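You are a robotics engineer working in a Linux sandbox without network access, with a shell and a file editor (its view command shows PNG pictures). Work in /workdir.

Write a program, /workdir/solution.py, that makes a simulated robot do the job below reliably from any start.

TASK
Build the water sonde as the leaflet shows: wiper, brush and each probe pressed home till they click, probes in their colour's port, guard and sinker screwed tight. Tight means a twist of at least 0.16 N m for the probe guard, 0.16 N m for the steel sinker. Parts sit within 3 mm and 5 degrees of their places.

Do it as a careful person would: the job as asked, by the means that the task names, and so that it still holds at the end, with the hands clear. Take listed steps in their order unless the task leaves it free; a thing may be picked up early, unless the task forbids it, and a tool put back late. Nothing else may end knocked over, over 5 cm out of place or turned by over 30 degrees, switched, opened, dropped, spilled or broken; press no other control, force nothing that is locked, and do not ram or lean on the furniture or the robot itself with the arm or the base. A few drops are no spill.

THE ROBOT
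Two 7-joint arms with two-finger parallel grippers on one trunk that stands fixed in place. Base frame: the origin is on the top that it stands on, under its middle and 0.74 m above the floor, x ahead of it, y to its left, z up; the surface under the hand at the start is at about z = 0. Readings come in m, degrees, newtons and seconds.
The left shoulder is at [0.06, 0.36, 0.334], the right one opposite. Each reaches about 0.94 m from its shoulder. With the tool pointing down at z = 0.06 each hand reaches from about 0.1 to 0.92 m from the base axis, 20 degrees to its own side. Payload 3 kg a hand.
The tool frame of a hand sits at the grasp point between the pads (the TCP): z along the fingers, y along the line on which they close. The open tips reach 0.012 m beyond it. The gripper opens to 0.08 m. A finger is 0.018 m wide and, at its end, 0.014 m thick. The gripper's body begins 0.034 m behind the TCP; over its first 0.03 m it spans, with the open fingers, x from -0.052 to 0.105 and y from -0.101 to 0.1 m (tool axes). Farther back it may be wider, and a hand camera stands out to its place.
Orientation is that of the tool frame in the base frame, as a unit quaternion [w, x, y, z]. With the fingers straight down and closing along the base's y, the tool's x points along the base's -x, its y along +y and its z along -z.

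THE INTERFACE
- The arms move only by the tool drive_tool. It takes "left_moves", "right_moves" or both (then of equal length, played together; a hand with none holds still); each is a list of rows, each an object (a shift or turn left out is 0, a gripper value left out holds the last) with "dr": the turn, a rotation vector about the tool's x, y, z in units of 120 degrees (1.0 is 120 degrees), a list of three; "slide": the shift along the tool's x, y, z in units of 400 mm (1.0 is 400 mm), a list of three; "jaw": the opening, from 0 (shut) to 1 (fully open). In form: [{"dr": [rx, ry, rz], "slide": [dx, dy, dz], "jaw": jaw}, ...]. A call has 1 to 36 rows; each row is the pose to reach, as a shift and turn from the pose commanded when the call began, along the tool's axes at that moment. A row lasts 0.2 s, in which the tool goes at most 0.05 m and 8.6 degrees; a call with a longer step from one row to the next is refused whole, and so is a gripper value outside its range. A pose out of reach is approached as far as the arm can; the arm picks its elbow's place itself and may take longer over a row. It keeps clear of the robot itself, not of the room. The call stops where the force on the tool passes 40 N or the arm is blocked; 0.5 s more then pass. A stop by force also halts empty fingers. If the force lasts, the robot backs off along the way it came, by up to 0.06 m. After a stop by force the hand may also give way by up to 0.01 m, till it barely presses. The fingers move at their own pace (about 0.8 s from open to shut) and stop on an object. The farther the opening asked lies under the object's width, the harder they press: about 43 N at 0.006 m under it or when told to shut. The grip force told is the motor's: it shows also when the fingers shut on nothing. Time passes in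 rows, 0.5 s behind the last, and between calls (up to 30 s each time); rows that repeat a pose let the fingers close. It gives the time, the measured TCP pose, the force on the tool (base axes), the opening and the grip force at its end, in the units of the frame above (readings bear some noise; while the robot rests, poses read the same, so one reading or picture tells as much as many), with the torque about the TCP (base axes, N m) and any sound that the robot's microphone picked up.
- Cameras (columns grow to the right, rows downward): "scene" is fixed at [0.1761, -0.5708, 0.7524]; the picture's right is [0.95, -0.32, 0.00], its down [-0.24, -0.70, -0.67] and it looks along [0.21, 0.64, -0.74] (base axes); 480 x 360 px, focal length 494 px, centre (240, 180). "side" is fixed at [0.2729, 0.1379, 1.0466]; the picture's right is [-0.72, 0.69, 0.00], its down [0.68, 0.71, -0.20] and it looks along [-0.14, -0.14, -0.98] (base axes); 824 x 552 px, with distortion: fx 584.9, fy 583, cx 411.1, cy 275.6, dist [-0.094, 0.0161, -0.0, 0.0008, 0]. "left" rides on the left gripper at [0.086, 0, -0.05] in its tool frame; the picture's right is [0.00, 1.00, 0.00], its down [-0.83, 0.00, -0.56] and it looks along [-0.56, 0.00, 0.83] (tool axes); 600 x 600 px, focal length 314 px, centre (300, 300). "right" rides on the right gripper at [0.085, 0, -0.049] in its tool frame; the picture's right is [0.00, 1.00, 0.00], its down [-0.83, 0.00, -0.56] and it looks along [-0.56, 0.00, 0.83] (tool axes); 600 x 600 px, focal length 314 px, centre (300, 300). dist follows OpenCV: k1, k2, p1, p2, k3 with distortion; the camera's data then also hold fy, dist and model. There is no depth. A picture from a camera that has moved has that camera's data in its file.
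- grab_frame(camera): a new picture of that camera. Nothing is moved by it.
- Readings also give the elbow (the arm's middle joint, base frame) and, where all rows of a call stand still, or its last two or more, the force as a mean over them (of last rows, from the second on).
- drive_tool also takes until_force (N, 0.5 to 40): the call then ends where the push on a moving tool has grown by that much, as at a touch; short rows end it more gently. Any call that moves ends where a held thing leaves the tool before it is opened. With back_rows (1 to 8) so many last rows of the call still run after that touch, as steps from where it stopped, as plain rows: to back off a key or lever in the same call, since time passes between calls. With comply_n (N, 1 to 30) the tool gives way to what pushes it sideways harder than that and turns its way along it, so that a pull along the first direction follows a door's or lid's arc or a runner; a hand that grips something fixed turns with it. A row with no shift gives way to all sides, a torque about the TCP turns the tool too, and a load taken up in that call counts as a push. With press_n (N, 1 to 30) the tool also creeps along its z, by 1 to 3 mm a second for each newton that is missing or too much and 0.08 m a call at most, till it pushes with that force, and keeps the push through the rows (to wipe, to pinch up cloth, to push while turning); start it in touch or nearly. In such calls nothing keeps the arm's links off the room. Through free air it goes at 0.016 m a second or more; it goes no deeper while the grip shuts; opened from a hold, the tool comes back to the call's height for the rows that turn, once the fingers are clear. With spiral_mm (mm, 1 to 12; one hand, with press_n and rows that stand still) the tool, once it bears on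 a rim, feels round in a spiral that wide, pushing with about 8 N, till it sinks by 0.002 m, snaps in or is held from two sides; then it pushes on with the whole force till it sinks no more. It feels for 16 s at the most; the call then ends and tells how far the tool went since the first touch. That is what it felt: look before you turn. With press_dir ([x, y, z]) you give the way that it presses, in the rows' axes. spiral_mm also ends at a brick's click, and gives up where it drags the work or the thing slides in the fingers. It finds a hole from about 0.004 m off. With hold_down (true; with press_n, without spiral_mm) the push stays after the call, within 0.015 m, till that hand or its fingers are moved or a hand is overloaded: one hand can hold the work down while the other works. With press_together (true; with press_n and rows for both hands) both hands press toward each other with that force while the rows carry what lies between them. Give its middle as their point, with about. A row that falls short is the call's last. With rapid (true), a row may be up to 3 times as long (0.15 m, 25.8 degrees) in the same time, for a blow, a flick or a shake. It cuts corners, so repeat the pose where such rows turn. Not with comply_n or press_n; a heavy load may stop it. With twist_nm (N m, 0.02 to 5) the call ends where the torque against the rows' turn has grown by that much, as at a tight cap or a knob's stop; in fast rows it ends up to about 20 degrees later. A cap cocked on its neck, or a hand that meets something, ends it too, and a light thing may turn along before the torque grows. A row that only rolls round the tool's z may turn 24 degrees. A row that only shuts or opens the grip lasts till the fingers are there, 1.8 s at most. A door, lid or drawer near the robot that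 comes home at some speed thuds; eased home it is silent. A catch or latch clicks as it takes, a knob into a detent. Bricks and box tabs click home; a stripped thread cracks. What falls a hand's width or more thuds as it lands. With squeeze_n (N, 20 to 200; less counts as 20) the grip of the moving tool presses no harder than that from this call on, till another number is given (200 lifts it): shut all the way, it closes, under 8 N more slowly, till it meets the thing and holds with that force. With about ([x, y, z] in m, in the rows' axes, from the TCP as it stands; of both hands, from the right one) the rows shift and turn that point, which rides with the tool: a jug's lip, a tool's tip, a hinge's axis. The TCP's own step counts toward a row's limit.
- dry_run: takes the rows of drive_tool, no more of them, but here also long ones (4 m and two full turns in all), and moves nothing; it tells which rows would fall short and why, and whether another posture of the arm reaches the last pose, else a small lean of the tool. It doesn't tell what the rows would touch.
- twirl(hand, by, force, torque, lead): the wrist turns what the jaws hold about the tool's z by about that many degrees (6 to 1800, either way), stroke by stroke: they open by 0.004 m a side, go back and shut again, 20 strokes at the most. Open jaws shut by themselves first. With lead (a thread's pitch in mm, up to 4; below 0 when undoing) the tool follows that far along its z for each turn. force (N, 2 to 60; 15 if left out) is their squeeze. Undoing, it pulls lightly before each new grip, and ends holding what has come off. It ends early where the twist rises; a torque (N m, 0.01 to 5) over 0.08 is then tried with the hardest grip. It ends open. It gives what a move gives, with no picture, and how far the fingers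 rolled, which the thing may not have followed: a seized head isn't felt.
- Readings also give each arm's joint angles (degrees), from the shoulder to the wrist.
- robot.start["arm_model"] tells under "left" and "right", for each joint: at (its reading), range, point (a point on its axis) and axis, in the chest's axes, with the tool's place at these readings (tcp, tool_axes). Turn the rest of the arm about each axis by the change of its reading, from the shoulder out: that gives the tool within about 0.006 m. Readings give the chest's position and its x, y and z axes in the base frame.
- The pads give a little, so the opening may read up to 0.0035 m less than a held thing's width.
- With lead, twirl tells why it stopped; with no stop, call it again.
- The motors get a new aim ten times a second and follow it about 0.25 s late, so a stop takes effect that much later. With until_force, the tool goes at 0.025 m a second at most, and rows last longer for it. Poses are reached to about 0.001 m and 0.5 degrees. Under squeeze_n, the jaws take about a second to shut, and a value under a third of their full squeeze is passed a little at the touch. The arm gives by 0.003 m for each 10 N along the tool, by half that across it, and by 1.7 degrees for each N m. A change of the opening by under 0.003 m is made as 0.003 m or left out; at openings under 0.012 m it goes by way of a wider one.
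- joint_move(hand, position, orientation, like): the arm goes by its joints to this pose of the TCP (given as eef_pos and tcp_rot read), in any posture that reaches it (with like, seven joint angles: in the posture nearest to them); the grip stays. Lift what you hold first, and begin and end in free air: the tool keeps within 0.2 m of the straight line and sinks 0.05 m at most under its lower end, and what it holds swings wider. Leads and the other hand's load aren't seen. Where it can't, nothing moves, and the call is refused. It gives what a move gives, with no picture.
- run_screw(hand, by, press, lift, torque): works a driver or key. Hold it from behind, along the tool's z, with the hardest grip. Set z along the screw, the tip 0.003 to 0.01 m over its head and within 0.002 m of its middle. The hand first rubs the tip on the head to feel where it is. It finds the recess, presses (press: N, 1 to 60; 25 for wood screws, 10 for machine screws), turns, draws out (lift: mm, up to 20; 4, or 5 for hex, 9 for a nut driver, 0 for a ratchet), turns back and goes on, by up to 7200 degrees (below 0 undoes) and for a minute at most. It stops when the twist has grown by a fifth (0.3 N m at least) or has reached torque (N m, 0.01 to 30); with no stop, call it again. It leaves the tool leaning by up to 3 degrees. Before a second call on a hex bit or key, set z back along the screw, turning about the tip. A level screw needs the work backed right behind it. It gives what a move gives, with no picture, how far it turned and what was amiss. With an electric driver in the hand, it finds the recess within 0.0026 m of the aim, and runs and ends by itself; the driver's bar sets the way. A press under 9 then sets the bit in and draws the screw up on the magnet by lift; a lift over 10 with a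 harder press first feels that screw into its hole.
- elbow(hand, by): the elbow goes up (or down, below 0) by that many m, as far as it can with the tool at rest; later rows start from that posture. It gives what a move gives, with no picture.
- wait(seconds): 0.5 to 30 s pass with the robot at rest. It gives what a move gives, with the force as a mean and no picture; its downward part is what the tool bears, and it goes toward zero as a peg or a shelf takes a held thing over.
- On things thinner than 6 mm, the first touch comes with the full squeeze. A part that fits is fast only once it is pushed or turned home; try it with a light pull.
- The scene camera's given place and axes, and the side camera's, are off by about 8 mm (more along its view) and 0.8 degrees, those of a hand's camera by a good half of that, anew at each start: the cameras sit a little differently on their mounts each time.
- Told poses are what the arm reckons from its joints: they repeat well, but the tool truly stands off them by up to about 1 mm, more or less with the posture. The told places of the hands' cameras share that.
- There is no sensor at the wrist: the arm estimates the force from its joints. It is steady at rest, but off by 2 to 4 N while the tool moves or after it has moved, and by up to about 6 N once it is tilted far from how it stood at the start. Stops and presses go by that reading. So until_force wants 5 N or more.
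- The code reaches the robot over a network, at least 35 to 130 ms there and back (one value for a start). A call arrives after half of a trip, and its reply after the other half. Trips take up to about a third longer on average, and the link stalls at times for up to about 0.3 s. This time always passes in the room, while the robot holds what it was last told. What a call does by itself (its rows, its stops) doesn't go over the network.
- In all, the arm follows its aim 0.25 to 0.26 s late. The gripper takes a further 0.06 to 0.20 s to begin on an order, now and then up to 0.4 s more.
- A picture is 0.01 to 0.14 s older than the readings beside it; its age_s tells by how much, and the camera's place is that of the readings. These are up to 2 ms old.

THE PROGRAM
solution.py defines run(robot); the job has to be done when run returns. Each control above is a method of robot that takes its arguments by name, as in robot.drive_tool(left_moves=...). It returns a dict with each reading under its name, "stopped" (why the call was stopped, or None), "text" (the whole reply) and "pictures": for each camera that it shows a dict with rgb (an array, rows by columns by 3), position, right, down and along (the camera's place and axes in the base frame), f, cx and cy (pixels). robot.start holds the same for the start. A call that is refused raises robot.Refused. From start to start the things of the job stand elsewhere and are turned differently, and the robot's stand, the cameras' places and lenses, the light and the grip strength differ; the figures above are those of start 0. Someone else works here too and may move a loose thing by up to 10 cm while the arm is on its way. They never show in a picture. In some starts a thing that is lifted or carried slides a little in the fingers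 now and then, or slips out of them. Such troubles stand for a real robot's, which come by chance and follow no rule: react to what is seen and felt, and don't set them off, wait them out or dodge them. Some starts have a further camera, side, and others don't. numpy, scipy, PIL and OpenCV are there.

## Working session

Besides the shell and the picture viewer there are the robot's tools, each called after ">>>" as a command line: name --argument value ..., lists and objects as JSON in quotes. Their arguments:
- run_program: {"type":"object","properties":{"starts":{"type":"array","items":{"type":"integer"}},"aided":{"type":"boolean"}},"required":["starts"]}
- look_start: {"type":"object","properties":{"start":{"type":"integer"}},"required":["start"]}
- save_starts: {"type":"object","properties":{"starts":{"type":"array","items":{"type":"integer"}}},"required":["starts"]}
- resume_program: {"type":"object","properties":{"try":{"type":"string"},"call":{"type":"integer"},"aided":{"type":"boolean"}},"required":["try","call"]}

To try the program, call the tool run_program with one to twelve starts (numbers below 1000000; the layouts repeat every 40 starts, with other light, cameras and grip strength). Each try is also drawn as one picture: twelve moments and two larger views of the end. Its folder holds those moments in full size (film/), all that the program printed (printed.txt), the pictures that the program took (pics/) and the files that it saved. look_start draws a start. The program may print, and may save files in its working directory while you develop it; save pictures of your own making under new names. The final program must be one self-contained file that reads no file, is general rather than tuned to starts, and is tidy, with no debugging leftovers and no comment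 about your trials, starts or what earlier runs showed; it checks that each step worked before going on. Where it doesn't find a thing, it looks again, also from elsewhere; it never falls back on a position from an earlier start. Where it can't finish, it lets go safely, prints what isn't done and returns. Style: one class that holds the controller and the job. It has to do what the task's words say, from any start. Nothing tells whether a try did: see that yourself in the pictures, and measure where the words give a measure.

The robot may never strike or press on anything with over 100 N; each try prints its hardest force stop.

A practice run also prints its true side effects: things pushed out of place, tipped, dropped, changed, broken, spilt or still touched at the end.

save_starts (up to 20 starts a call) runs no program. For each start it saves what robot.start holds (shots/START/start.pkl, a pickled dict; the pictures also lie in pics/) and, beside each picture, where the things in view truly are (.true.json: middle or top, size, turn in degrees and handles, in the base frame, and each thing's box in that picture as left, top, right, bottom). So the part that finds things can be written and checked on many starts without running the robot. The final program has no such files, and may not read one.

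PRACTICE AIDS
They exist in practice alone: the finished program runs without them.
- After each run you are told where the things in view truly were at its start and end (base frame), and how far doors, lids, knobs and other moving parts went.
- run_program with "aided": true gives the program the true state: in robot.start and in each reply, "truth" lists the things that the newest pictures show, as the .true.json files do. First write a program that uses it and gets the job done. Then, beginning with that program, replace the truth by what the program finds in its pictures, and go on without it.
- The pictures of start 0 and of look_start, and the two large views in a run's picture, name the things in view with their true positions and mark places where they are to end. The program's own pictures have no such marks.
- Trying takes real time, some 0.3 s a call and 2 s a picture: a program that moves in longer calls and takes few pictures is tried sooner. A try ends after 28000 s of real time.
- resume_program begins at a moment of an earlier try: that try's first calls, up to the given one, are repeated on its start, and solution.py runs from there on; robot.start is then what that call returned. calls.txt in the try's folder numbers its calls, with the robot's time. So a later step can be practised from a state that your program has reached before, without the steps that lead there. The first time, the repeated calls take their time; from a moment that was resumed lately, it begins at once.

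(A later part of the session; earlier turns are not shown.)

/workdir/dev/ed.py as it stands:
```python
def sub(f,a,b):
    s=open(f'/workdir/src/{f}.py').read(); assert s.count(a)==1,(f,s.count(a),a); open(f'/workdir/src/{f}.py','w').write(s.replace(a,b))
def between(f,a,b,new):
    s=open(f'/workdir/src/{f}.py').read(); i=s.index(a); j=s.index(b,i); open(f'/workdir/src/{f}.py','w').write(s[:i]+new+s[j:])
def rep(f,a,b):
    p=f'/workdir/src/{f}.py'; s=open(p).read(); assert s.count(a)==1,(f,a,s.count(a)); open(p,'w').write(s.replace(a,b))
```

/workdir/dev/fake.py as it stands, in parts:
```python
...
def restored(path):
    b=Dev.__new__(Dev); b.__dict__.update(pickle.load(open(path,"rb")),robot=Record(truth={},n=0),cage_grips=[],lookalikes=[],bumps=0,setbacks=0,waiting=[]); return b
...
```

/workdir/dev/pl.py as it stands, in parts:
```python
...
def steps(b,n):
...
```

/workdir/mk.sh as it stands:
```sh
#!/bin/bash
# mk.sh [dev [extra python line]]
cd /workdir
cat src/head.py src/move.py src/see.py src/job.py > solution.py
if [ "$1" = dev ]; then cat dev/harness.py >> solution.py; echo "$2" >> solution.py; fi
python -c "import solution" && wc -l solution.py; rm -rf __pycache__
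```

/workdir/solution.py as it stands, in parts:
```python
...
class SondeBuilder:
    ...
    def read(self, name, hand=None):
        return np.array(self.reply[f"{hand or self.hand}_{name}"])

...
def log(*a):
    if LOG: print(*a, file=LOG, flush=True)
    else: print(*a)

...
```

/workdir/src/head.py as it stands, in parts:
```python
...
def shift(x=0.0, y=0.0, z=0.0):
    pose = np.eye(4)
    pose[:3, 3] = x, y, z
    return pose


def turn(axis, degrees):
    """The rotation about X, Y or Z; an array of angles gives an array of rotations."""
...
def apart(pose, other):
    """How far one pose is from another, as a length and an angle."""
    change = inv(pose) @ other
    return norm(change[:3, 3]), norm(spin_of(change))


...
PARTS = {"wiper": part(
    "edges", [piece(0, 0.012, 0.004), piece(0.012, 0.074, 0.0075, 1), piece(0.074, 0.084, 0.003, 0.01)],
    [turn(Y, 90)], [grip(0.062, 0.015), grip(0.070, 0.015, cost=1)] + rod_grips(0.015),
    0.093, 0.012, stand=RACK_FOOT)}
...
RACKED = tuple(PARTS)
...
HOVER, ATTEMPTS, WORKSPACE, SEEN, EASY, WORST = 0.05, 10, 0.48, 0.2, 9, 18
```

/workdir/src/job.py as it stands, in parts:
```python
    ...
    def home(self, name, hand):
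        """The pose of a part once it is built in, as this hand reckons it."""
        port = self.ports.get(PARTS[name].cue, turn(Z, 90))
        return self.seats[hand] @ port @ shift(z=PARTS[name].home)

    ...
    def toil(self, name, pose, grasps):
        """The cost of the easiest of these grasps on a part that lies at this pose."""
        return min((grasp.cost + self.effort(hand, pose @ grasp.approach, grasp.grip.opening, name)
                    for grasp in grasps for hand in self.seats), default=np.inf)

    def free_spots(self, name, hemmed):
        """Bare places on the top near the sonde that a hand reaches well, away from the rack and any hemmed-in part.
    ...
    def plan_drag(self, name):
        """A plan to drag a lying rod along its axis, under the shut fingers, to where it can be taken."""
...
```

>>> resume_program --try "074_start1016" --call 357 --aided true

```text
start 1016: the program ran to its end; ended at 2319 s after 906 calls; force stops 0; side effects: none; picture: runs/078_start1016/film.png
truly, at the start (base frame, m): wiper motor middle [0.371, 0.162, 0.052], turned -74.0 degrees; acidity probe middle [0.405, 0.224, 0.047], turned -74.0 degrees; conductivity probe middle [0.343, 0.258, 0.047], turned -74.0 degrees; oxygen probe middle [0.419, 0.176, 0.047], turned -74.0 degrees; turbidity probe middle [0.357, 0.21, 0.047], turned -74.0 degrees; nitrate probe middle [0.391, 0.272, 0.047], turned -74.0 degrees; wiper brush middle [0.414, 0.053, 0.008], turned -155.0 degrees; probe guard middle [0.32, -0.17, 0.043], turned 40.0 degrees; steel sinker middle [0.195, -0.246, 0.011], turned 168.0 degrees; leaflet middle [0.606, -0.096, 0.133], turned -88.0 degrees; bleed knob middle [0.39, 0.46, 0.01], turned -90.0 degrees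; vacuum gauge middle [0.4, 0.55, 0.017], turned -90.0 degrees; extraction cartridge middle [0.295, 0.441, 0.047], turned -90.0 degrees; extraction cartridge middle [0.295, 0.487, 0.047], turned -90.0 degrees; extraction cartridge middle [0.295, 0.533, 0.047], turned -90.0 degrees; extraction cartridge middle [0.295, 0.579, 0.047], turned -90.0 degrees
truly, at the end (base frame, m): 
Trouble with the brush: the hand met something on its way down
Trouble with the brush: the hand met something on its way down
Trouble with the brush: the hand met something on its way down
Trouble with the brush: the hand met something on its way down
Trouble with the brush: the hand met something on its way down
Trouble with the brush: the hand met something on its way down
Trouble with the brush: it does not come to lie well
Trouble with the brush: it does not come to lie well
Trouble with the brush: it does not come to lie well
Trouble with the brush: it does not come to lie well
Traceback (most recent call last):
  File "solution.py", line 1717, in run
    try: SCRIPT(b) if SCRIPT else b.work()
         ~~~~~~^^^
  File "solution.py", line 1723, in SCRIPT
    b.rests["brush"] = PARTS["brush"].rests; b.lost.add("brush"); b.build_in("brush"); print("built", b.built[-1])
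                                                                  ~~~~~~~~~~^^^^^^^^^
  File "solution.py", line 1699, in build_in
    log("=====", name, "after call", s.robot.n); pickle.dump(s.state(), open(f"state_{s.robot.n}.pkl", "wb")); super().build_in(name)
                                                                                                               ~~~~~~~~~~~~~~~~^^^^^^
  File "solution.py", line 1601, in build_in
    raise RuntimeError(trouble)
RuntimeError: brush: it does not come to lie well

time 2318.9
```

>>> resume_program --try "074_start1018" --call 421 --aided true

```text
start 1018: the program ran to its end; ended at 1886 s after 642 calls; force stops 0; side effects: none; picture: runs/079_start1018/film.png
truly, at the start (base frame, m): wiper motor middle [0.238, 0.196, 0.052], turned -102.0 degrees; acidity probe middle [0.298, 0.235, 0.047], turned -102.0 degrees; conductivity probe middle [0.26, 0.294, 0.047], turned -102.0 degrees; oxygen probe middle [0.287, 0.186, 0.047], turned -102.0 degrees; turbidity probe middle [0.249, 0.245, 0.047], turned -102.0 degrees; nitrate probe middle [0.308, 0.284, 0.047], turned -102.0 degrees; wiper brush middle [0.4, 0.022, 0.008], turned 126.0 degrees; probe guard middle [0.254, -0.135, 0.043], turned -65.0 degrees; steel sinker middle [0.364, -0.272, 0.011], turned -179.0 degrees; leaflet middle [0.589, -0.005, 0.133], turned -89.0 degrees; bleed knob middle [0.39, 0.46, 0.01], turned -90.0 degrees; extraction cartridge middle [0.295, 0.441, 0.047], turned -90.0 degrees; vacuum gauge middle [0.4, 0.55, 0.017], turned -90.0 degrees; extraction cartridge middle [0.295, 0.487, 0.047], turned -90.0 degrees; extraction cartridge middle [0.295, 0.533, 0.047], turned -90.0 degrees;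 extraction cartridge middle [0.295, 0.579, 0.047], turned -90.0 degrees
truly, at the end (base frame, m): wiper motor middle [0.29, 0.0, 0.135], turned 92.0 degrees; acidity probe middle [0.261, 0.0, 0.13], turned 169.0 degrees; conductivity probe middle [0.281, -0.028, 0.13], turned -146.0 degrees; oxygen probe middle [0.313, -0.017, 0.13], turned 20.0 degrees; turbidity probe middle [0.313, 0.015, 0.13], turned -64.0 degrees; nitrate probe middle [0.281, 0.027, 0.13], turned -38.0 degrees; wiper brush middle [0.29, 0.0, 0.176], turned -89.0 degrees; probe guard middle [0.293, -0.204, 0.043], turned 118.0 degrees; steel sinker middle [0.364, -0.272, 0.011], turned -179.0 degrees; probe block middle [0.273, 0.24, 0.011], turned -103.0 degrees; leaflet middle [0.59, -0.005, 0.133], turned -89.0 degrees; leaflet middle [0.604, 0.74, 0.133], turned -90.0 degrees
Trouble with the brush: it slipped out of the fingers
Trouble with the brush: it does not come to lie well
Trouble with the brush: it slipped out of the fingers
Trouble with the brush: it does not come to lie well
built brush
time 1885.5
```

>>> resume_program --try "074_start1019" --call 310 --aided true

```text
start 1019: the program ran to its end; ended at 776 s after 117 calls; force stops 1, the hardest at 40 N; side effects: none; picture: runs/080_start1019/film.png
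truly, at the start (base frame, m): wiper motor middle [0.271, 0.109, 0.052], turned -93.0 degrees; acidity probe middle [0.324, 0.157, 0.047], turned -93.0 degrees; conductivity probe middle [0.276, 0.209, 0.047], turned -93.0 degrees; oxygen probe middle [0.321, 0.107, 0.047], turned -93.0 degrees; turbidity probe middle [0.274, 0.159, 0.047], turned -93.0 degrees; nitrate probe middle [0.326, 0.207, 0.047], turned -93.0 degrees; wiper brush middle [0.174, 0.08, 0.008], turned 34.0 degrees; probe guard middle [0.142, -0.094, 0.043], turned -85.0 degrees; steel sinker middle [0.423, -0.287, 0.011], turned -17.0 degrees; leaflet middle [0.552, 0.103, 0.133], turned -82.0 degrees; probe block middle [0.299, 0.158, 0.011], turned -93.0 degrees; extraction cartridge middle [0.295, 0.441, 0.047], turned -90.0 degrees; bleed knob middle [0.39, 0.46, 0.01], turned -90.0 degrees
truly, at the end (base frame, m): wiper motor middle [0.29, 0.0, 0.135], turned -4.0 degrees; acidity probe middle [0.261, 0.0, 0.13], turned -3.0 degrees; conductivity probe middle [0.281, -0.028, 0.13], turned -162.0 degrees; oxygen probe middle [0.314, -0.017, 0.13], turned -144.0 degrees; turbidity probe middle [0.314, 0.017, 0.13], turned -85.0 degrees; nitrate probe middle [0.281, 0.027, 0.13], turned 14.0 degrees; wiper brush middle [0.29, 0.0, 0.176], turned 90.0 degrees; probe guard middle [0.142, -0.094, 0.043], turned -85.0 degrees; steel sinker middle [0.423, -0.287, 0.011], turned -17.0 degrees; probe block middle [0.299, 0.158, 0.011], turned -93.0 degrees; leaflet middle [0.552, 0.103, 0.133], turned -82.0 degrees; leaflet middle [0.604, 0.74, 0.133], turned -90.0 degrees
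built brush
time 775.6
```

```bash
cd /workdir; grep "^note brush\|^plan brush\|^hover\|RECOV" runs/078_start1016/log.txt | grep -v "plan brush 0 None" | sed 's/note brush/n/; s/plan brush/p/; s/hover brush/h/' | cut -c1-110 | sed -n '30,125p'
```

```text
RECOVER
n [0.4494 0.0839 0.0155] err[1.4 -0.1 -0.3] yaw -45.4 true 45.0 tilt 180
n [0.4489 0.0837 0.0155] err[0.9 -0.3 -0.3] yaw -45.5 true 45.0 tilt 180
p 5 None 0.4s
p 26 right tilt 130 w 0.068 skew 0 cost 22.0 3.6s
h #150 r0.72 d [ 0.5 -0.   0. ] err[1.3 -0.4 -0.3] yaw -45.1 true 45.0 tilt 180
RECOVER
n [0.4493 0.0841 0.0155] err[1.3 0.1 -0.3] yaw -45.2 true 45.0 tilt 180
n [0.4488 0.0836 0.0155] err[0.8 -0.4 -0.3] yaw -45.3 true 45.0 tilt 180
p 5 None 0.4s
p 26 None 3.7s
p 5 right tilt 165 w 0.013 skew -25 cost 7.4 6.3s
h #174 r0.71 d [0.1 0.  0. ] err[0.9 -0.4 -0.3] yaw -45.5 true 45.0 tilt 180
n [0.4303 0.0801 0.0154] err[-0.7 0.1 -0.3] yaw -52.5 true 0.0 tilt 180
n [0.4326 0.0797 0.0155] err[1.6 -0.3 -0.3] yaw -90.1 true 0.0 tilt 180
n [0.4317 0.0797 0.0155] err[0.7 -0.3 -0.3] yaw -90.2 true 0.0 tilt 180
p 5 None 0.4s
p 25 None 3.7s
p 5 right tilt 165 w 0.013 skew 0 cost 6.2 2.7s
h #205 r0.73 d [ 0.3 -0.1  0. ] err[0.9 -0.4 -0.3] yaw -90.3 true 0.0 tilt 180
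n [0.4305 0.0803 0.0152] err[1.2 0.3 -0.4] yaw 0.3 true 1.0 tilt 180
n [0.4322 0.0805 0.0155] err[1.2 0.5 -0.3] yaw -88.4 true 1.0 tilt 180
n [0.4318 0.0801 0.0155] err[0.8 0.1 -0.3] yaw -88.8 true 1.0 tilt 180
p 5 None 0.4s
p 25 None 3.8s
p 5 right tilt 165 w 0.013 skew 0 cost 6.2 3.4s
h #237 r0.72 d [0.4 0.1 0. ] err[1.1 0.2 -0.3] yaw -88.8 true 1.0 tilt 180
n [0.4316 0.0807 0.0155] err[0.6 0.7 -0.3] yaw -11.8 true 0.0 tilt 180
n [0.4315 0.0806 0.0155] err[0.5 0.6 -0.3] yaw -89.4 true 0.0 tilt 180
n [0.4317 0.0802 0.0155] err[0.7 0.2 -0.3] yaw -89.6 true 0.0 tilt 180
p 5 None 0.4s
p 25 None 3.9s
p 5 right tilt 165 w 0.013 skew 0 cost 6.2 3.3s
h #268 r0.72 d [-0.1  0.2  0. ] err[0.6 0.5 -0.3] yaw -89.7 true 0.0 tilt 180
n [0.4303 0.0805 0.0175] err[0.9 -0.5 -0.1] yaw 2.2 true 1.0 tilt 176
n [0.4316 0.0812 0.0155] err[0.6 0.2 -2.3] yaw -89.0 true 1.0 tilt 176
n [0.4313 0.0808 0.0155] err[0.3 -0.2 -2.3] yaw -89.3 true 1.0 tilt 176
p 5 None 0.4s
p 25 None 3.3s
p 5 right tilt 165 w 0.013 skew 0 cost 6.2 2.8s
h #299 r0.72 d [-0.  0.  0.] err[0.3 -0.2 -2.3] yaw -89.2 true 1.0 tilt 176
n [0.4302 0.0797 0.0206] err[0.8 -0.2 0.0] yaw 2.4 true 0.0 tilt 170
n [0.4324 0.0799 0.0155] err[1.4 -0.1 -0.3] yaw -89.5 true 0.0 tilt 180
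n [0.4322 0.0797 0.0155] err[1.2 -0.3 -0.3] yaw -89.9 true 0.0 tilt 180
p 5 None 0.4s
p 25 None 3.8s
p 5 right tilt 165 w 0.013 skew 0 cost 6.2 3.1s
h #330 r0.72 d [-0.1  0.1  0. ] err[1.1 -0.2 -0.3] yaw -89.5 true 0.0 tilt 180
n [0.431  0.081  0.0154] err[1.0 -0.0 -0.4] yaw 87.8 true 0.0 tilt 180
RECOVER
n [0.4313 0.0811 0.0155] err[1.3 0.1 -0.3] yaw -90.2 true 0.0 tilt 180
n [0.4311 0.0809 0.0155] err[1.1 -0.1 -0.3] yaw -89.8 true 0.0 tilt 180
p 5 None 0.4s
p 25 None 3.4s
p 5 right tilt 165 w 0.013 skew 0 cost 6.2 2.9s
h #362 r0.73 d [-0.1  0.1  0. ] err[1.0 -0.1 -0.3] yaw -89.9 true 0.0 tilt 180
n [0.4316 0.0812 0.0154] err[0.6 0.2 -0.4] yaw 89.7 true 0.0 tilt 180
n [0.4313 0.0806 0.0155] err[0.3 -0.4 -0.3] yaw -90.2 true 0.0 tilt 180
n [0.4312 0.081  0.0155] err[0.2 0.0 -0.3] yaw -90.2 true 0.0 tilt 180
p 5 None 0.4s
p 25 None 4.0s
p 5 right tilt 165 w 0.013 skew 0 cost 6.2 3.3s
h #392 r0.72 d [-0.1 -0.2  0. ] err[0.1 -0.2 -0.3] yaw -90.5 true 0.0 tilt 180
n [0.4308 0.0799 0.0189] err[0.4 -0.1 0.3] yaw 0.8 true 1.0 tilt 174
n [0.4326 0.0806 0.0155] err[0.6 0.6 -3.2] yaw -88.9 true 1.0 tilt 174
n [0.4322 0.0798 0.0155] err[0.2 -0.2 -3.2] yaw -88.7 true 1.0 tilt 174
p 5 None 0.4s
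p 25 None 3.5s
p 5 right tilt 165 w 0.013 skew 0 cost 6.2 3.0s
h #423 r0.72 d [ 0.5 -0.1  0. ] err[0.7 -0.2 -3.2] yaw -89.2 true 1.0 tilt 174
n [0.4301 0.08   0.0191] err[0.7 0.0 0.5] yaw -0.2 true 0.0 tilt 174
n [0.4318 0.0801 0.0155] err[0.8 0.1 -0.3] yaw -89.5 true 1.0 tilt 180
n [0.4313 0.0799 0.0155] err[0.3 -0.1 -0.3] yaw -89.3 true 1.0 tilt 180
p 5 None 0.4s
p 25 None 3.6s
p 5 right tilt 165 w 0.013 skew 0 cost 6.2 3.0s
h #455 r0.73 d [-0.1  0.   0. ] err[0.2 -0.0 -0.3] yaw -89.0 true 1.0 tilt 180
n [0.4304 0.0807 0.0178] err[1.0 -0.3 0.2] yaw -1.5 true 1.0 tilt 175
n [0.4324 0.0807 0.0155] err[1.4 -0.3 -0.3] yaw -89.3 true 1.0 tilt 180
n [0.4317 0.0803 0.0155] err[0.7 -0.7 -0.3] yaw -89.7 true 1.0 tilt 180
p 5 None 0.4s
p 25 None 3.1s
p 5 right tilt 165 w 0.013 skew 0 cost 6.2 2.6s
h #487 r0.74 d [0.3 0.2 0. ] err[1.0 -0.5 -0.3] yaw -89.3 true 1.0 tilt 180
n [0.4292 0.0807 0.0192] err[0.8 -0.3 0.7] yaw 2.0 true 1.0 tilt 174
n [0.4317 0.0805 0.0155] err[1.7 -0.5 -0.3] yaw -89.6 true 1.0 tilt 180
n [0.4304 0.0805 0.0155] err[0.4 -0.5 -0.3] yaw -89.3 true 1.0 tilt 180
p 5 None 0.4s
p 25 None 3.6s
p 5 right tilt 165 w 0.013 skew 0 cost 6.2 3.0s
h #519 r0.73 d [-0.1  0.1  0. ] err[0.3 -0.4 -0.3] yaw -89.2 true 1.0 tilt 180
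n [0.4302 0.0802 0.0154] err[0.2 0.2 -0.4] yaw -90.3 true 0.0 tilt 180
RECOVER
n [0.4307 0.0803 0.0155] err[0.7 0.3 -0.3] yaw -89.7 true 0.0 tilt 180
n [0.4301 0.0803 0.0155] err[0.1 0.3 -0.3] yaw -89.6 true 0.0 tilt 180
p 5 None 0.4s
```

```bash
cd /workdir; grep "^note brush\|^plan brush\|RECOV" runs/079_start1018/log.txt | grep -v "plan brush 0 None" | sed 's/note brush/n/; s/plan brush/p/; s/err\[[^]]*\]//' | cut -c1-100 | sed -n '1,62p'
```

```text
n [0.3923 0.017  0.0069]  yaw -69.2 true 21.0 tilt 90
n [0.3922 0.0179 0.0069]  yaw -69.1 true 21.0 tilt 90
p 5 None 2.5s
p 27 left tilt 152 w 0.015 skew 0 cost 7.9 3.4s
RECOVER
n [0.3898 0.1465 0.0325]  yaw -89.9 true 0.0 tilt 89
n [0.4108 0.1314 0.0155]  yaw 60.3 true 0.0 tilt 89
n [0.4101 0.1332 0.0155]  yaw 60.5 true 0.0 tilt 89
p 5 None 0.4s
p 27 None 3.9s
p 5 left tilt 165 w 0.013 skew 0 cost 5.6 2.2s
n [0.3883 0.1391 0.022 ]  yaw -60.1 true -60.0 tilt 168
n [0.3893 0.1366 0.0155]  yaw 30.1 true -60.0 tilt 168
n [0.3895 0.1378 0.0155]  yaw 29.8 true -60.0 tilt 168
p 5 None 0.4s
p 27 None 4.1s
p 5 left tilt 165 w 0.068 skew 0 cost 4.8 1.0s
n [0.3902 0.1388 0.0152]  yaw -76.6 true -90.0 tilt 180
n [0.3915 0.1379 0.0155]  yaw 0.2 true -90.0 tilt 180
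n [0.3904 0.139  0.0155]  yaw -0.4 true -90.0 tilt 180
p 5 None 0.4s
p 27 None 4.5s
p 5 left tilt 165 w 0.068 skew 0 cost 4.8 1.0s
n [0.3905 0.1396 0.0166]  yaw 1.1 true -89.0 tilt 168
n [0.3929 0.1388 0.0155]  yaw 1.3 true -89.0 tilt 180
n [0.3921 0.1394 0.0155]  yaw 0.8 true -89.0 tilt 180
p 5 None 0.4s
p 27 None 4.3s
p 5 left tilt 165 w 0.068 skew 0 cost 4.8 1.0s
n [0.3918 0.1384 0.0169]  yaw -0.4 true -90.0 tilt 168
n [0.3942 0.1368 0.0155]  yaw -0.5 true -91.0 tilt 180
n [0.3939 0.1381 0.0155]  yaw -0.4 true -91.0 tilt 180
p 5 None 0.4s
p 27 None 4.4s
p 5 left tilt 165 w 0.068 skew 0 cost 4.8 1.1s
n [0.3903 0.1406 0.0165]  yaw 0.8 true -90.0 tilt 169
n [0.3927 0.1395 0.0155]  yaw 0.5 true -89.0 tilt 180
n [0.3922 0.1405 0.0155]  yaw 0.5 true -89.0 tilt 180
p 5 None 0.4s
p 27 None 4.2s
p 5 left tilt 165 w 0.068 skew 0 cost 4.8 1.0s
n [0.3902 0.1394 0.0152]  yaw -25.0 true -90.0 tilt 180
RECOVER
n [0.391  0.1386 0.0155]  yaw 0.7 true -90.0 tilt 180
n [0.3903 0.1394 0.0155]  yaw -0.3 true -90.0 tilt 180
p 5 None 0.4s
p 27 None 4.2s
p 5 left tilt 165 w 0.068 skew 0 cost 4.8 1.0s
n [0.3892 0.1411 0.0176]  yaw 0.3 true -90.0 tilt 169
n [0.3908 0.1396 0.0155]  yaw 0.9 true -90.0 tilt 180
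n [0.3902 0.1408 0.0155]  yaw 0.2 true -90.0 tilt 180
p 5 None 0.4s
p 27 None 4.9s
p 5 left tilt 165 w 0.068 skew 0 cost 4.8 1.1s
n [0.3906 0.1398 0.0155]  yaw -140.6 true -90.0 tilt 180
n [0.3909 0.1391 0.0155]  yaw -0.4 true -90.0 tilt 180
n [0.3903 0.1398 0.0155]  yaw -0.4 true -90.0 tilt 180
p 5 None 0.4s
p 27 None 4.3s
p 5 left tilt 165 w 0.068 skew 0 cost 4.8 1.1s
n [0.3897 0.1413 0.0178]  yaw 0.4 true -90.0 tilt 168
n [0.3922 0.1402 0.0155]  yaw -1.8 true -90.0 tilt 168
```

```bash
cd /workdir; grep "^note brush\|^plan brush\|RECOV\|until_force" runs/078_start1016/log.txt | grep -v "plan brush 0 None" | sed 's/note brush/n/; s/plan brush/p/; s/err\[[^]]*\]//; s/(.*//; s/Tz.*q/q/' | cut -c1-150 | sed -n '1,44p'; grep -n "until_force\|^note brush" runs/079_start1018/log.txt | head -8 | cut -c1-260; grep -B8 -m1 RECOVER runs/079_start1018/log.txt | cut -c1-220
```

```text
n [0.4496 0.0833 0.0155]  yaw -45.1 true 45.0 tilt 180
n [0.4485 0.0837 0.0155]  yaw -45.5 true 45.0 tilt 180
p 5 None 0.4s
p 26 right tilt 130 w 0.068 skew 0 cost 13.6 3.1s
  #23 t665.7 r 5 {'until_force': 8} p[0.4486 0.0837 0.0456] F[-0 -0 -1] q[78 45 -20 104 -40 57 -43]
  #24 t667.6 r 8 {'until_force': 8} p[0.4492 0.0838 0.0283] F[-1 -1 -2] q[78 47 -19 103 -40 56 -42] stopped in row 7 
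RECOVER
n [0.4493 0.0841 0.0155]  yaw -45.4 true 45.0 tilt 180
n [0.4488 0.0837 0.0155]  yaw -45.1 true 45.0 tilt 180
p 5 None 0.4s
p 26 right tilt 130 w 0.068 skew 0 cost 16.0 3.1s
  #47 t707.9 r 6 {'until_force': 8} p[0.4484 0.0833 0.0459] F[0 -0 0] q[82 46 -24 105 -37 55 -44]
  #48 t709.9 r 8 {'until_force': 8} p[0.4484 0.0836 0.0285] F[0 -1 -0] q[82 48 -24 104 -37 54 -44] stopped in row 7 
RECOVER
n [0.4492 0.0843 0.0155]  yaw -46.2 true 45.0 tilt 180
n [0.4489 0.0838 0.0155]  yaw -45.3 true 45.0 tilt 180
p 5 None 0.4s
p 26 right tilt -152 w 0.068 skew 0 cost 18.7 3.5s
  #72 t754.8 r 6 {'until_force': 8} p[0.4500 0.0828 0.0462] F[1 -0 0] q[105 56 -52 112 24 40 91]
  #73 t757.1 r 8 {'until_force': 8} p[0.4496 0.0843 0.0229] F[-1 -0 1] q[103 58 -49 111 25 38 91] stopped in row 8 
RECOVER
n [0.449  0.0836 0.0155]  yaw -46.0 true 45.0 tilt 180
n [0.4488 0.0835 0.0155]  yaw -45.3 true 45.0 tilt 180
p 5 None 0.4s
p 26 right tilt 130 w 0.068 skew 0 cost 19.0 3.7s
  #100 t805.9 r 6 {'until_force': 8} p[0.4488 0.0835 0.0463] F[0 1 -1] q[60 43 1 103 -55 66 -36]
  #101 t807.9 r 8 {'until_force': 8} p[0.4486 0.0834 0.0277] F[-0 -2 1] q[60 45 1 102 -55 64 -35] stopped in row 7 
RECOVER
n [0.4495 0.084  0.0155]  yaw -45.9 true 45.0 tilt 180
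n [0.449  0.0836 0.0155]  yaw -45.3 true 45.0 tilt 180
p 5 None 0.4s
p 26 right tilt -152 w 0.068 skew 0 cost 21.7 3.0s
  #128 t859.4 r 5 {'until_force': 8} p[0.4506 0.0832 0.0465] F[1 0 -2] q[87 43 -34 113 -7 37 111]
  #129 t861.6 r 8 {'until_force': 8} p[0.4491 0.0835 0.0237] F[-0 0 -1] q[93 50 -39 112 4 35 104] stopped in row 8 
RECOVER
n [0.4494 0.0839 0.0155]  yaw -45.4 true 45.0 tilt 180
n [0.4489 0.0837 0.0155]  yaw -45.5 true 45.0 tilt 180
p 5 None 0.4s
p 26 right tilt 130 w 0.068 skew 0 cost 22.0 3.6s
  #151 t901.9 r 6 {'until_force': 8} p[0.4495 0.0833 0.0465] F[-0 1 1] q[84 47 -26 105 -35 55 -46]
  #152 t903.8 r 8 {'until_force': 8} p[0.4489 0.0840 0.0285] F[1 2 -0] q[84 49 -26 104 -35 54 -45] stopped in row 6 
RECOVER
n [0.4493 0.0841 0.0155]  yaw -45.2 true 45.0 tilt 180
n [0.4488 0.0836 0.0155]  yaw -45.3 true 45.0 tilt 180
5:note brush [0.3923 0.017  0.0069] err[-1.0 -1.2 -1.1] yaw -69.2 true 21.0 tilt 90
15:note brush [0.3922 0.0179 0.0069] err[-1.1 -0.3 -1.1] yaw -69.1 true 21.0 tilt 90
24:  #23 t737.8 l 6 {'until_force': 8} p[0.4157 0.0189 0.0456] F[3 -1 0] Tz-0.18 g0.031 q[7 33 30 127 11 41 47]
25:  #24 t739.9 l 8 {'until_force': 8} p[0.4159 0.0180 0.0164] F[2 -0 -2] Tz-0.12 g0.031 q[8 37 29 126 10 38 46]
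30:  #30 t746.1 l 17 {'until_force': 6} p[0.4118 0.1391 0.0420] F[1 0 -0] Tz-0.04 g0.0 q[-2 27 28 134 -0 47 26] stopped in row 7 (left hand): the held thing left the tool; the commanded pose is now the measured one
32:note brush [0.3898 0.1465 0.0325] err[-0.2 -1.2 -24.5] yaw -89.9 true 0.0 tilt 89
38:note brush [0.4108 0.1314 0.0155] err[20.8 -8.6 -49.2] yaw 60.3 true 0.0 tilt 89
45:note brush [0.4101 0.1332 0.0155] err[20.1 -6.8 -49.2] yaw 60.5 true 0.0 tilt 89
hover brush #22 r0.91 d [ 0.5 -0.4  0. ] err[-0.6 -0.8 -1.1] yaw -69.3 true 21.0 tilt 90
  #23 t737.8 l 6 {'until_force': 8} p[0.4157 0.0189 0.0456] F[3 -1 0] Tz-0.18 g0.031 q[7 33 30 127 11 41 47]
  #24 t739.9 l 8 {'until_force': 8} p[0.4159 0.0180 0.0164] F[2 -0 -2] Tz-0.12 g0.031 q[8 37 29 126 10 38 46]
  #25 t740.9 l 1  p[0.4160 0.0179 0.0165] F[1 -0 2] Tz-0.12 g0.0142 q[8 37 29 125 10 38 46]
  #26 t741.8 l 2  p[0.4152 0.0183 0.0654] F[1 0 -0] Tz-0.12 g0.0142 q[6 30 31 127 12 43 46]
  #28 t742.9 l 1  p[0.4153 0.0182 0.0775] F[1 0 -0] Tz-0.14 g0.0142 q[6 28 32 128 13 44 46]
  #29 t744.4 l 5  p[0.4120 0.1398 0.0670] F[0 -0 2] Tz-0.14 g0.0139 q[-3 23 29 135 2 50 25]
  #30 t746.1 l 17 {'until_force': 6} p[0.4118 0.1391 0.0420] F[1 0 -0] Tz-0.04 g0.0 q[-2 27 28 134 -0 47 26] stopped in row 7 (left hand): the held thing left the tool; the commanded pose is now the measured one
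RECOVER
```

```bash
cd /workdir; cat > /tmp/e6.py <<'EOF'
import sys; sys.path.insert(0,'/workdir/dev')
from ed import rep, between
between('job','    def plan_aside(self','    def plan_drag(self','''    def plan_anew(self, name, spots, rest, target):
        """A plan to lay a part down anew in this attitude, where it is then easy to turn to the target attitude."""
        grasps = self.grasps(name, rest, target, rough=name == "brush")[:16]
        goals = [(cost, spot @ turn(Z, yaw) @ rest) for cost, spot in spots for yaw in range(0, 360, 45)]
        goals = [(cost + self.toil(name, pose, grasps), pose)
                 for cost, pose in goals if max(np.divide(apart(pose, self.things[name]), (0.03, 25))) > 1]
        goals = [(cost - min(map(first, goals)), pose) for cost, pose in goals if cost < WORST]
        return goals and self.plan(name, goals)

    def plan_aside(self, name, hemmed=None, easy=EASY):
        """A plan to stand a part on a free spot or, failing that, to lay it on its side there.
        As a last resort a part that is upside down is moved as it is."""
        spots, (upright, side, *others) = self.free_spots(name, hemmed), PARTS[name].rests
        plan = spots and name not in RACKED and self.plan(name, [(cost, spot @ upright) for cost, spot in spots])
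        if plan and plan.cost < easy + 3:
            return plan
        laid = self.plan_anew(name, spots, side, upright)
        if laid and not (plan and plan.cost < laid.cost + 4):
            return laid
        return plan or others and self.things[name][Z, Z] < -0.9 and self.plan_anew(name, spots, others[0], side)

''')
rep('job','''if abs(goal[Z, Z]) > 0.9 else [self.rolled''','''if goal[Z, Z] > 0.9 else [self.rolled''')
rep('job','''poses[(poses @ grasp)[:, Z, Z].argmin()]''','''poses[(poses @ grasp)[:, Z, Z].round(6).argmin()]''')
rep('job','''            raise RuntimeError("the hand met something on its way down")''','''            self.failures += 2 * self.failures[-1:]
            raise RuntimeError("the hand met something on its way down")''')
rep('job','''takes it and lifts it. Until that has worked, the grasp counts as failed.
        From the first touch until it is set down, the part may come to lie in any way."""''','''takes it and lifts it. Until that has worked, the grasp counts as failed,
        thrice if it was blocked. From the first touch until it is set down, the part may come to lie in any way."""''')
EOF
python /tmp/e6.py; ./mk.sh; awk 'length>120' src/*.py; cat > /tmp/t3.py <<'EOF'
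import sys,os; sys.path.insert(0,'/workdir/dev'); os.chdir('/workdir/dev')
from pl import *
C=(('1016',357,'brush',(0.431,0.08),0,2),('1018',421,'brush',(0.39,0.139),-90,2),('1016',357,'brush',(0.449,0.084),45,2),('1018',421,'brush',(0.396,0.011),21,1),
   ('1018',421,'sinker',(0.40,0.03),0,2),('1016',357,'sinker',(0.42,0.0),0,2),('1019',310,'brush',(0.191,0.094),46,2),('1011',290,'sinker',(0.40,-0.05),30,1))
for run,st,n,c,yaw,k in C[int(sys.argv[1])::2]:
    b=restored(f'/workdir/runs/074_start{run}/state_{st}.pkl'); b.__class__=SondeBuilder; b.failures=[]
    if n=='sinker':
        for m in('brush','guard'): b.things[m]=b.home(m,'right'); b.built.append(m)
    b.things[n]=shift(*c)@turn(Z,yaw)@PARTS[n].rests[k]; t=time.time()
    print(run,n,c,k,steps(b,n),round(time.time()-t),flush=True)
EOF
(OMP_NUM_THREADS=1 timeout 240 /tmp/py /tmp/t3.py 0 & OMP_NUM_THREADS=1 timeout 240 /tmp/py /tmp/t3.py 1; wait)
```

```text
1635 solution.py
1018 brush (0.39, 0.139) 2 lw165:5U>rw130:11L>lw-67:15S>l:5 26
1016 brush (0.431, 0.08) 2 lx165:6U>rw130:16L>lw-67:15S>r:5 26
1016 brush (0.449, 0.084) 2 rw130:14L>rw-67:11S>r:5 10
1018 brush (0.396, 0.011) 1 lx152:8L>rw45:11S>r:5 13
1018 sinker (0.4, 0.03) 2 lx-152:11L>l45:7S>l:2 12
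1016 sinker (0.42, 0.0) 2 lx-152:12L>rx-67:8S>r-12:3 13
1019 brush (0.191, 0.094) 2 rx[25]165:8U>rw130:9L>lw45:11S>l:4 18
1011 sinker (0.4, -0.05) 1 lx-67:4L>lx35:5S>l:2 17
```

```bash
cd /workdir; python - <<'EOF'
import ast,re,collections
s=open('solution.py').read(); t=ast.parse(s)
words=collections.Counter(re.findall(r'[A-Za-z_][A-Za-z_0-9]*',s))
defs=[n.name for n in ast.walk(t) if isinstance(n,(ast.FunctionDef,ast.ClassDef))]+[n.id for st in t.body if isinstance(st,ast.Assign) for tg in st.targets for n in ast.walk(tg) if isinstance(n,ast.Name)]
print('unused',[d for d in set(defs) if words[d]<2])
print([w for w in ('open(','truth','pickle','debug','start 0','trial','Dev','log(') if re.search(r'(?<![a-z_.])'+re.escape(w),s)])
EOF
cp -r src /tmp/src_081; cp solution.py /tmp/solution_081.py; md5sum solution.py
```

```text
unused ['__init__']
[]
70c486e9bf51b00b16dfa2950f544f57  solution.py
```

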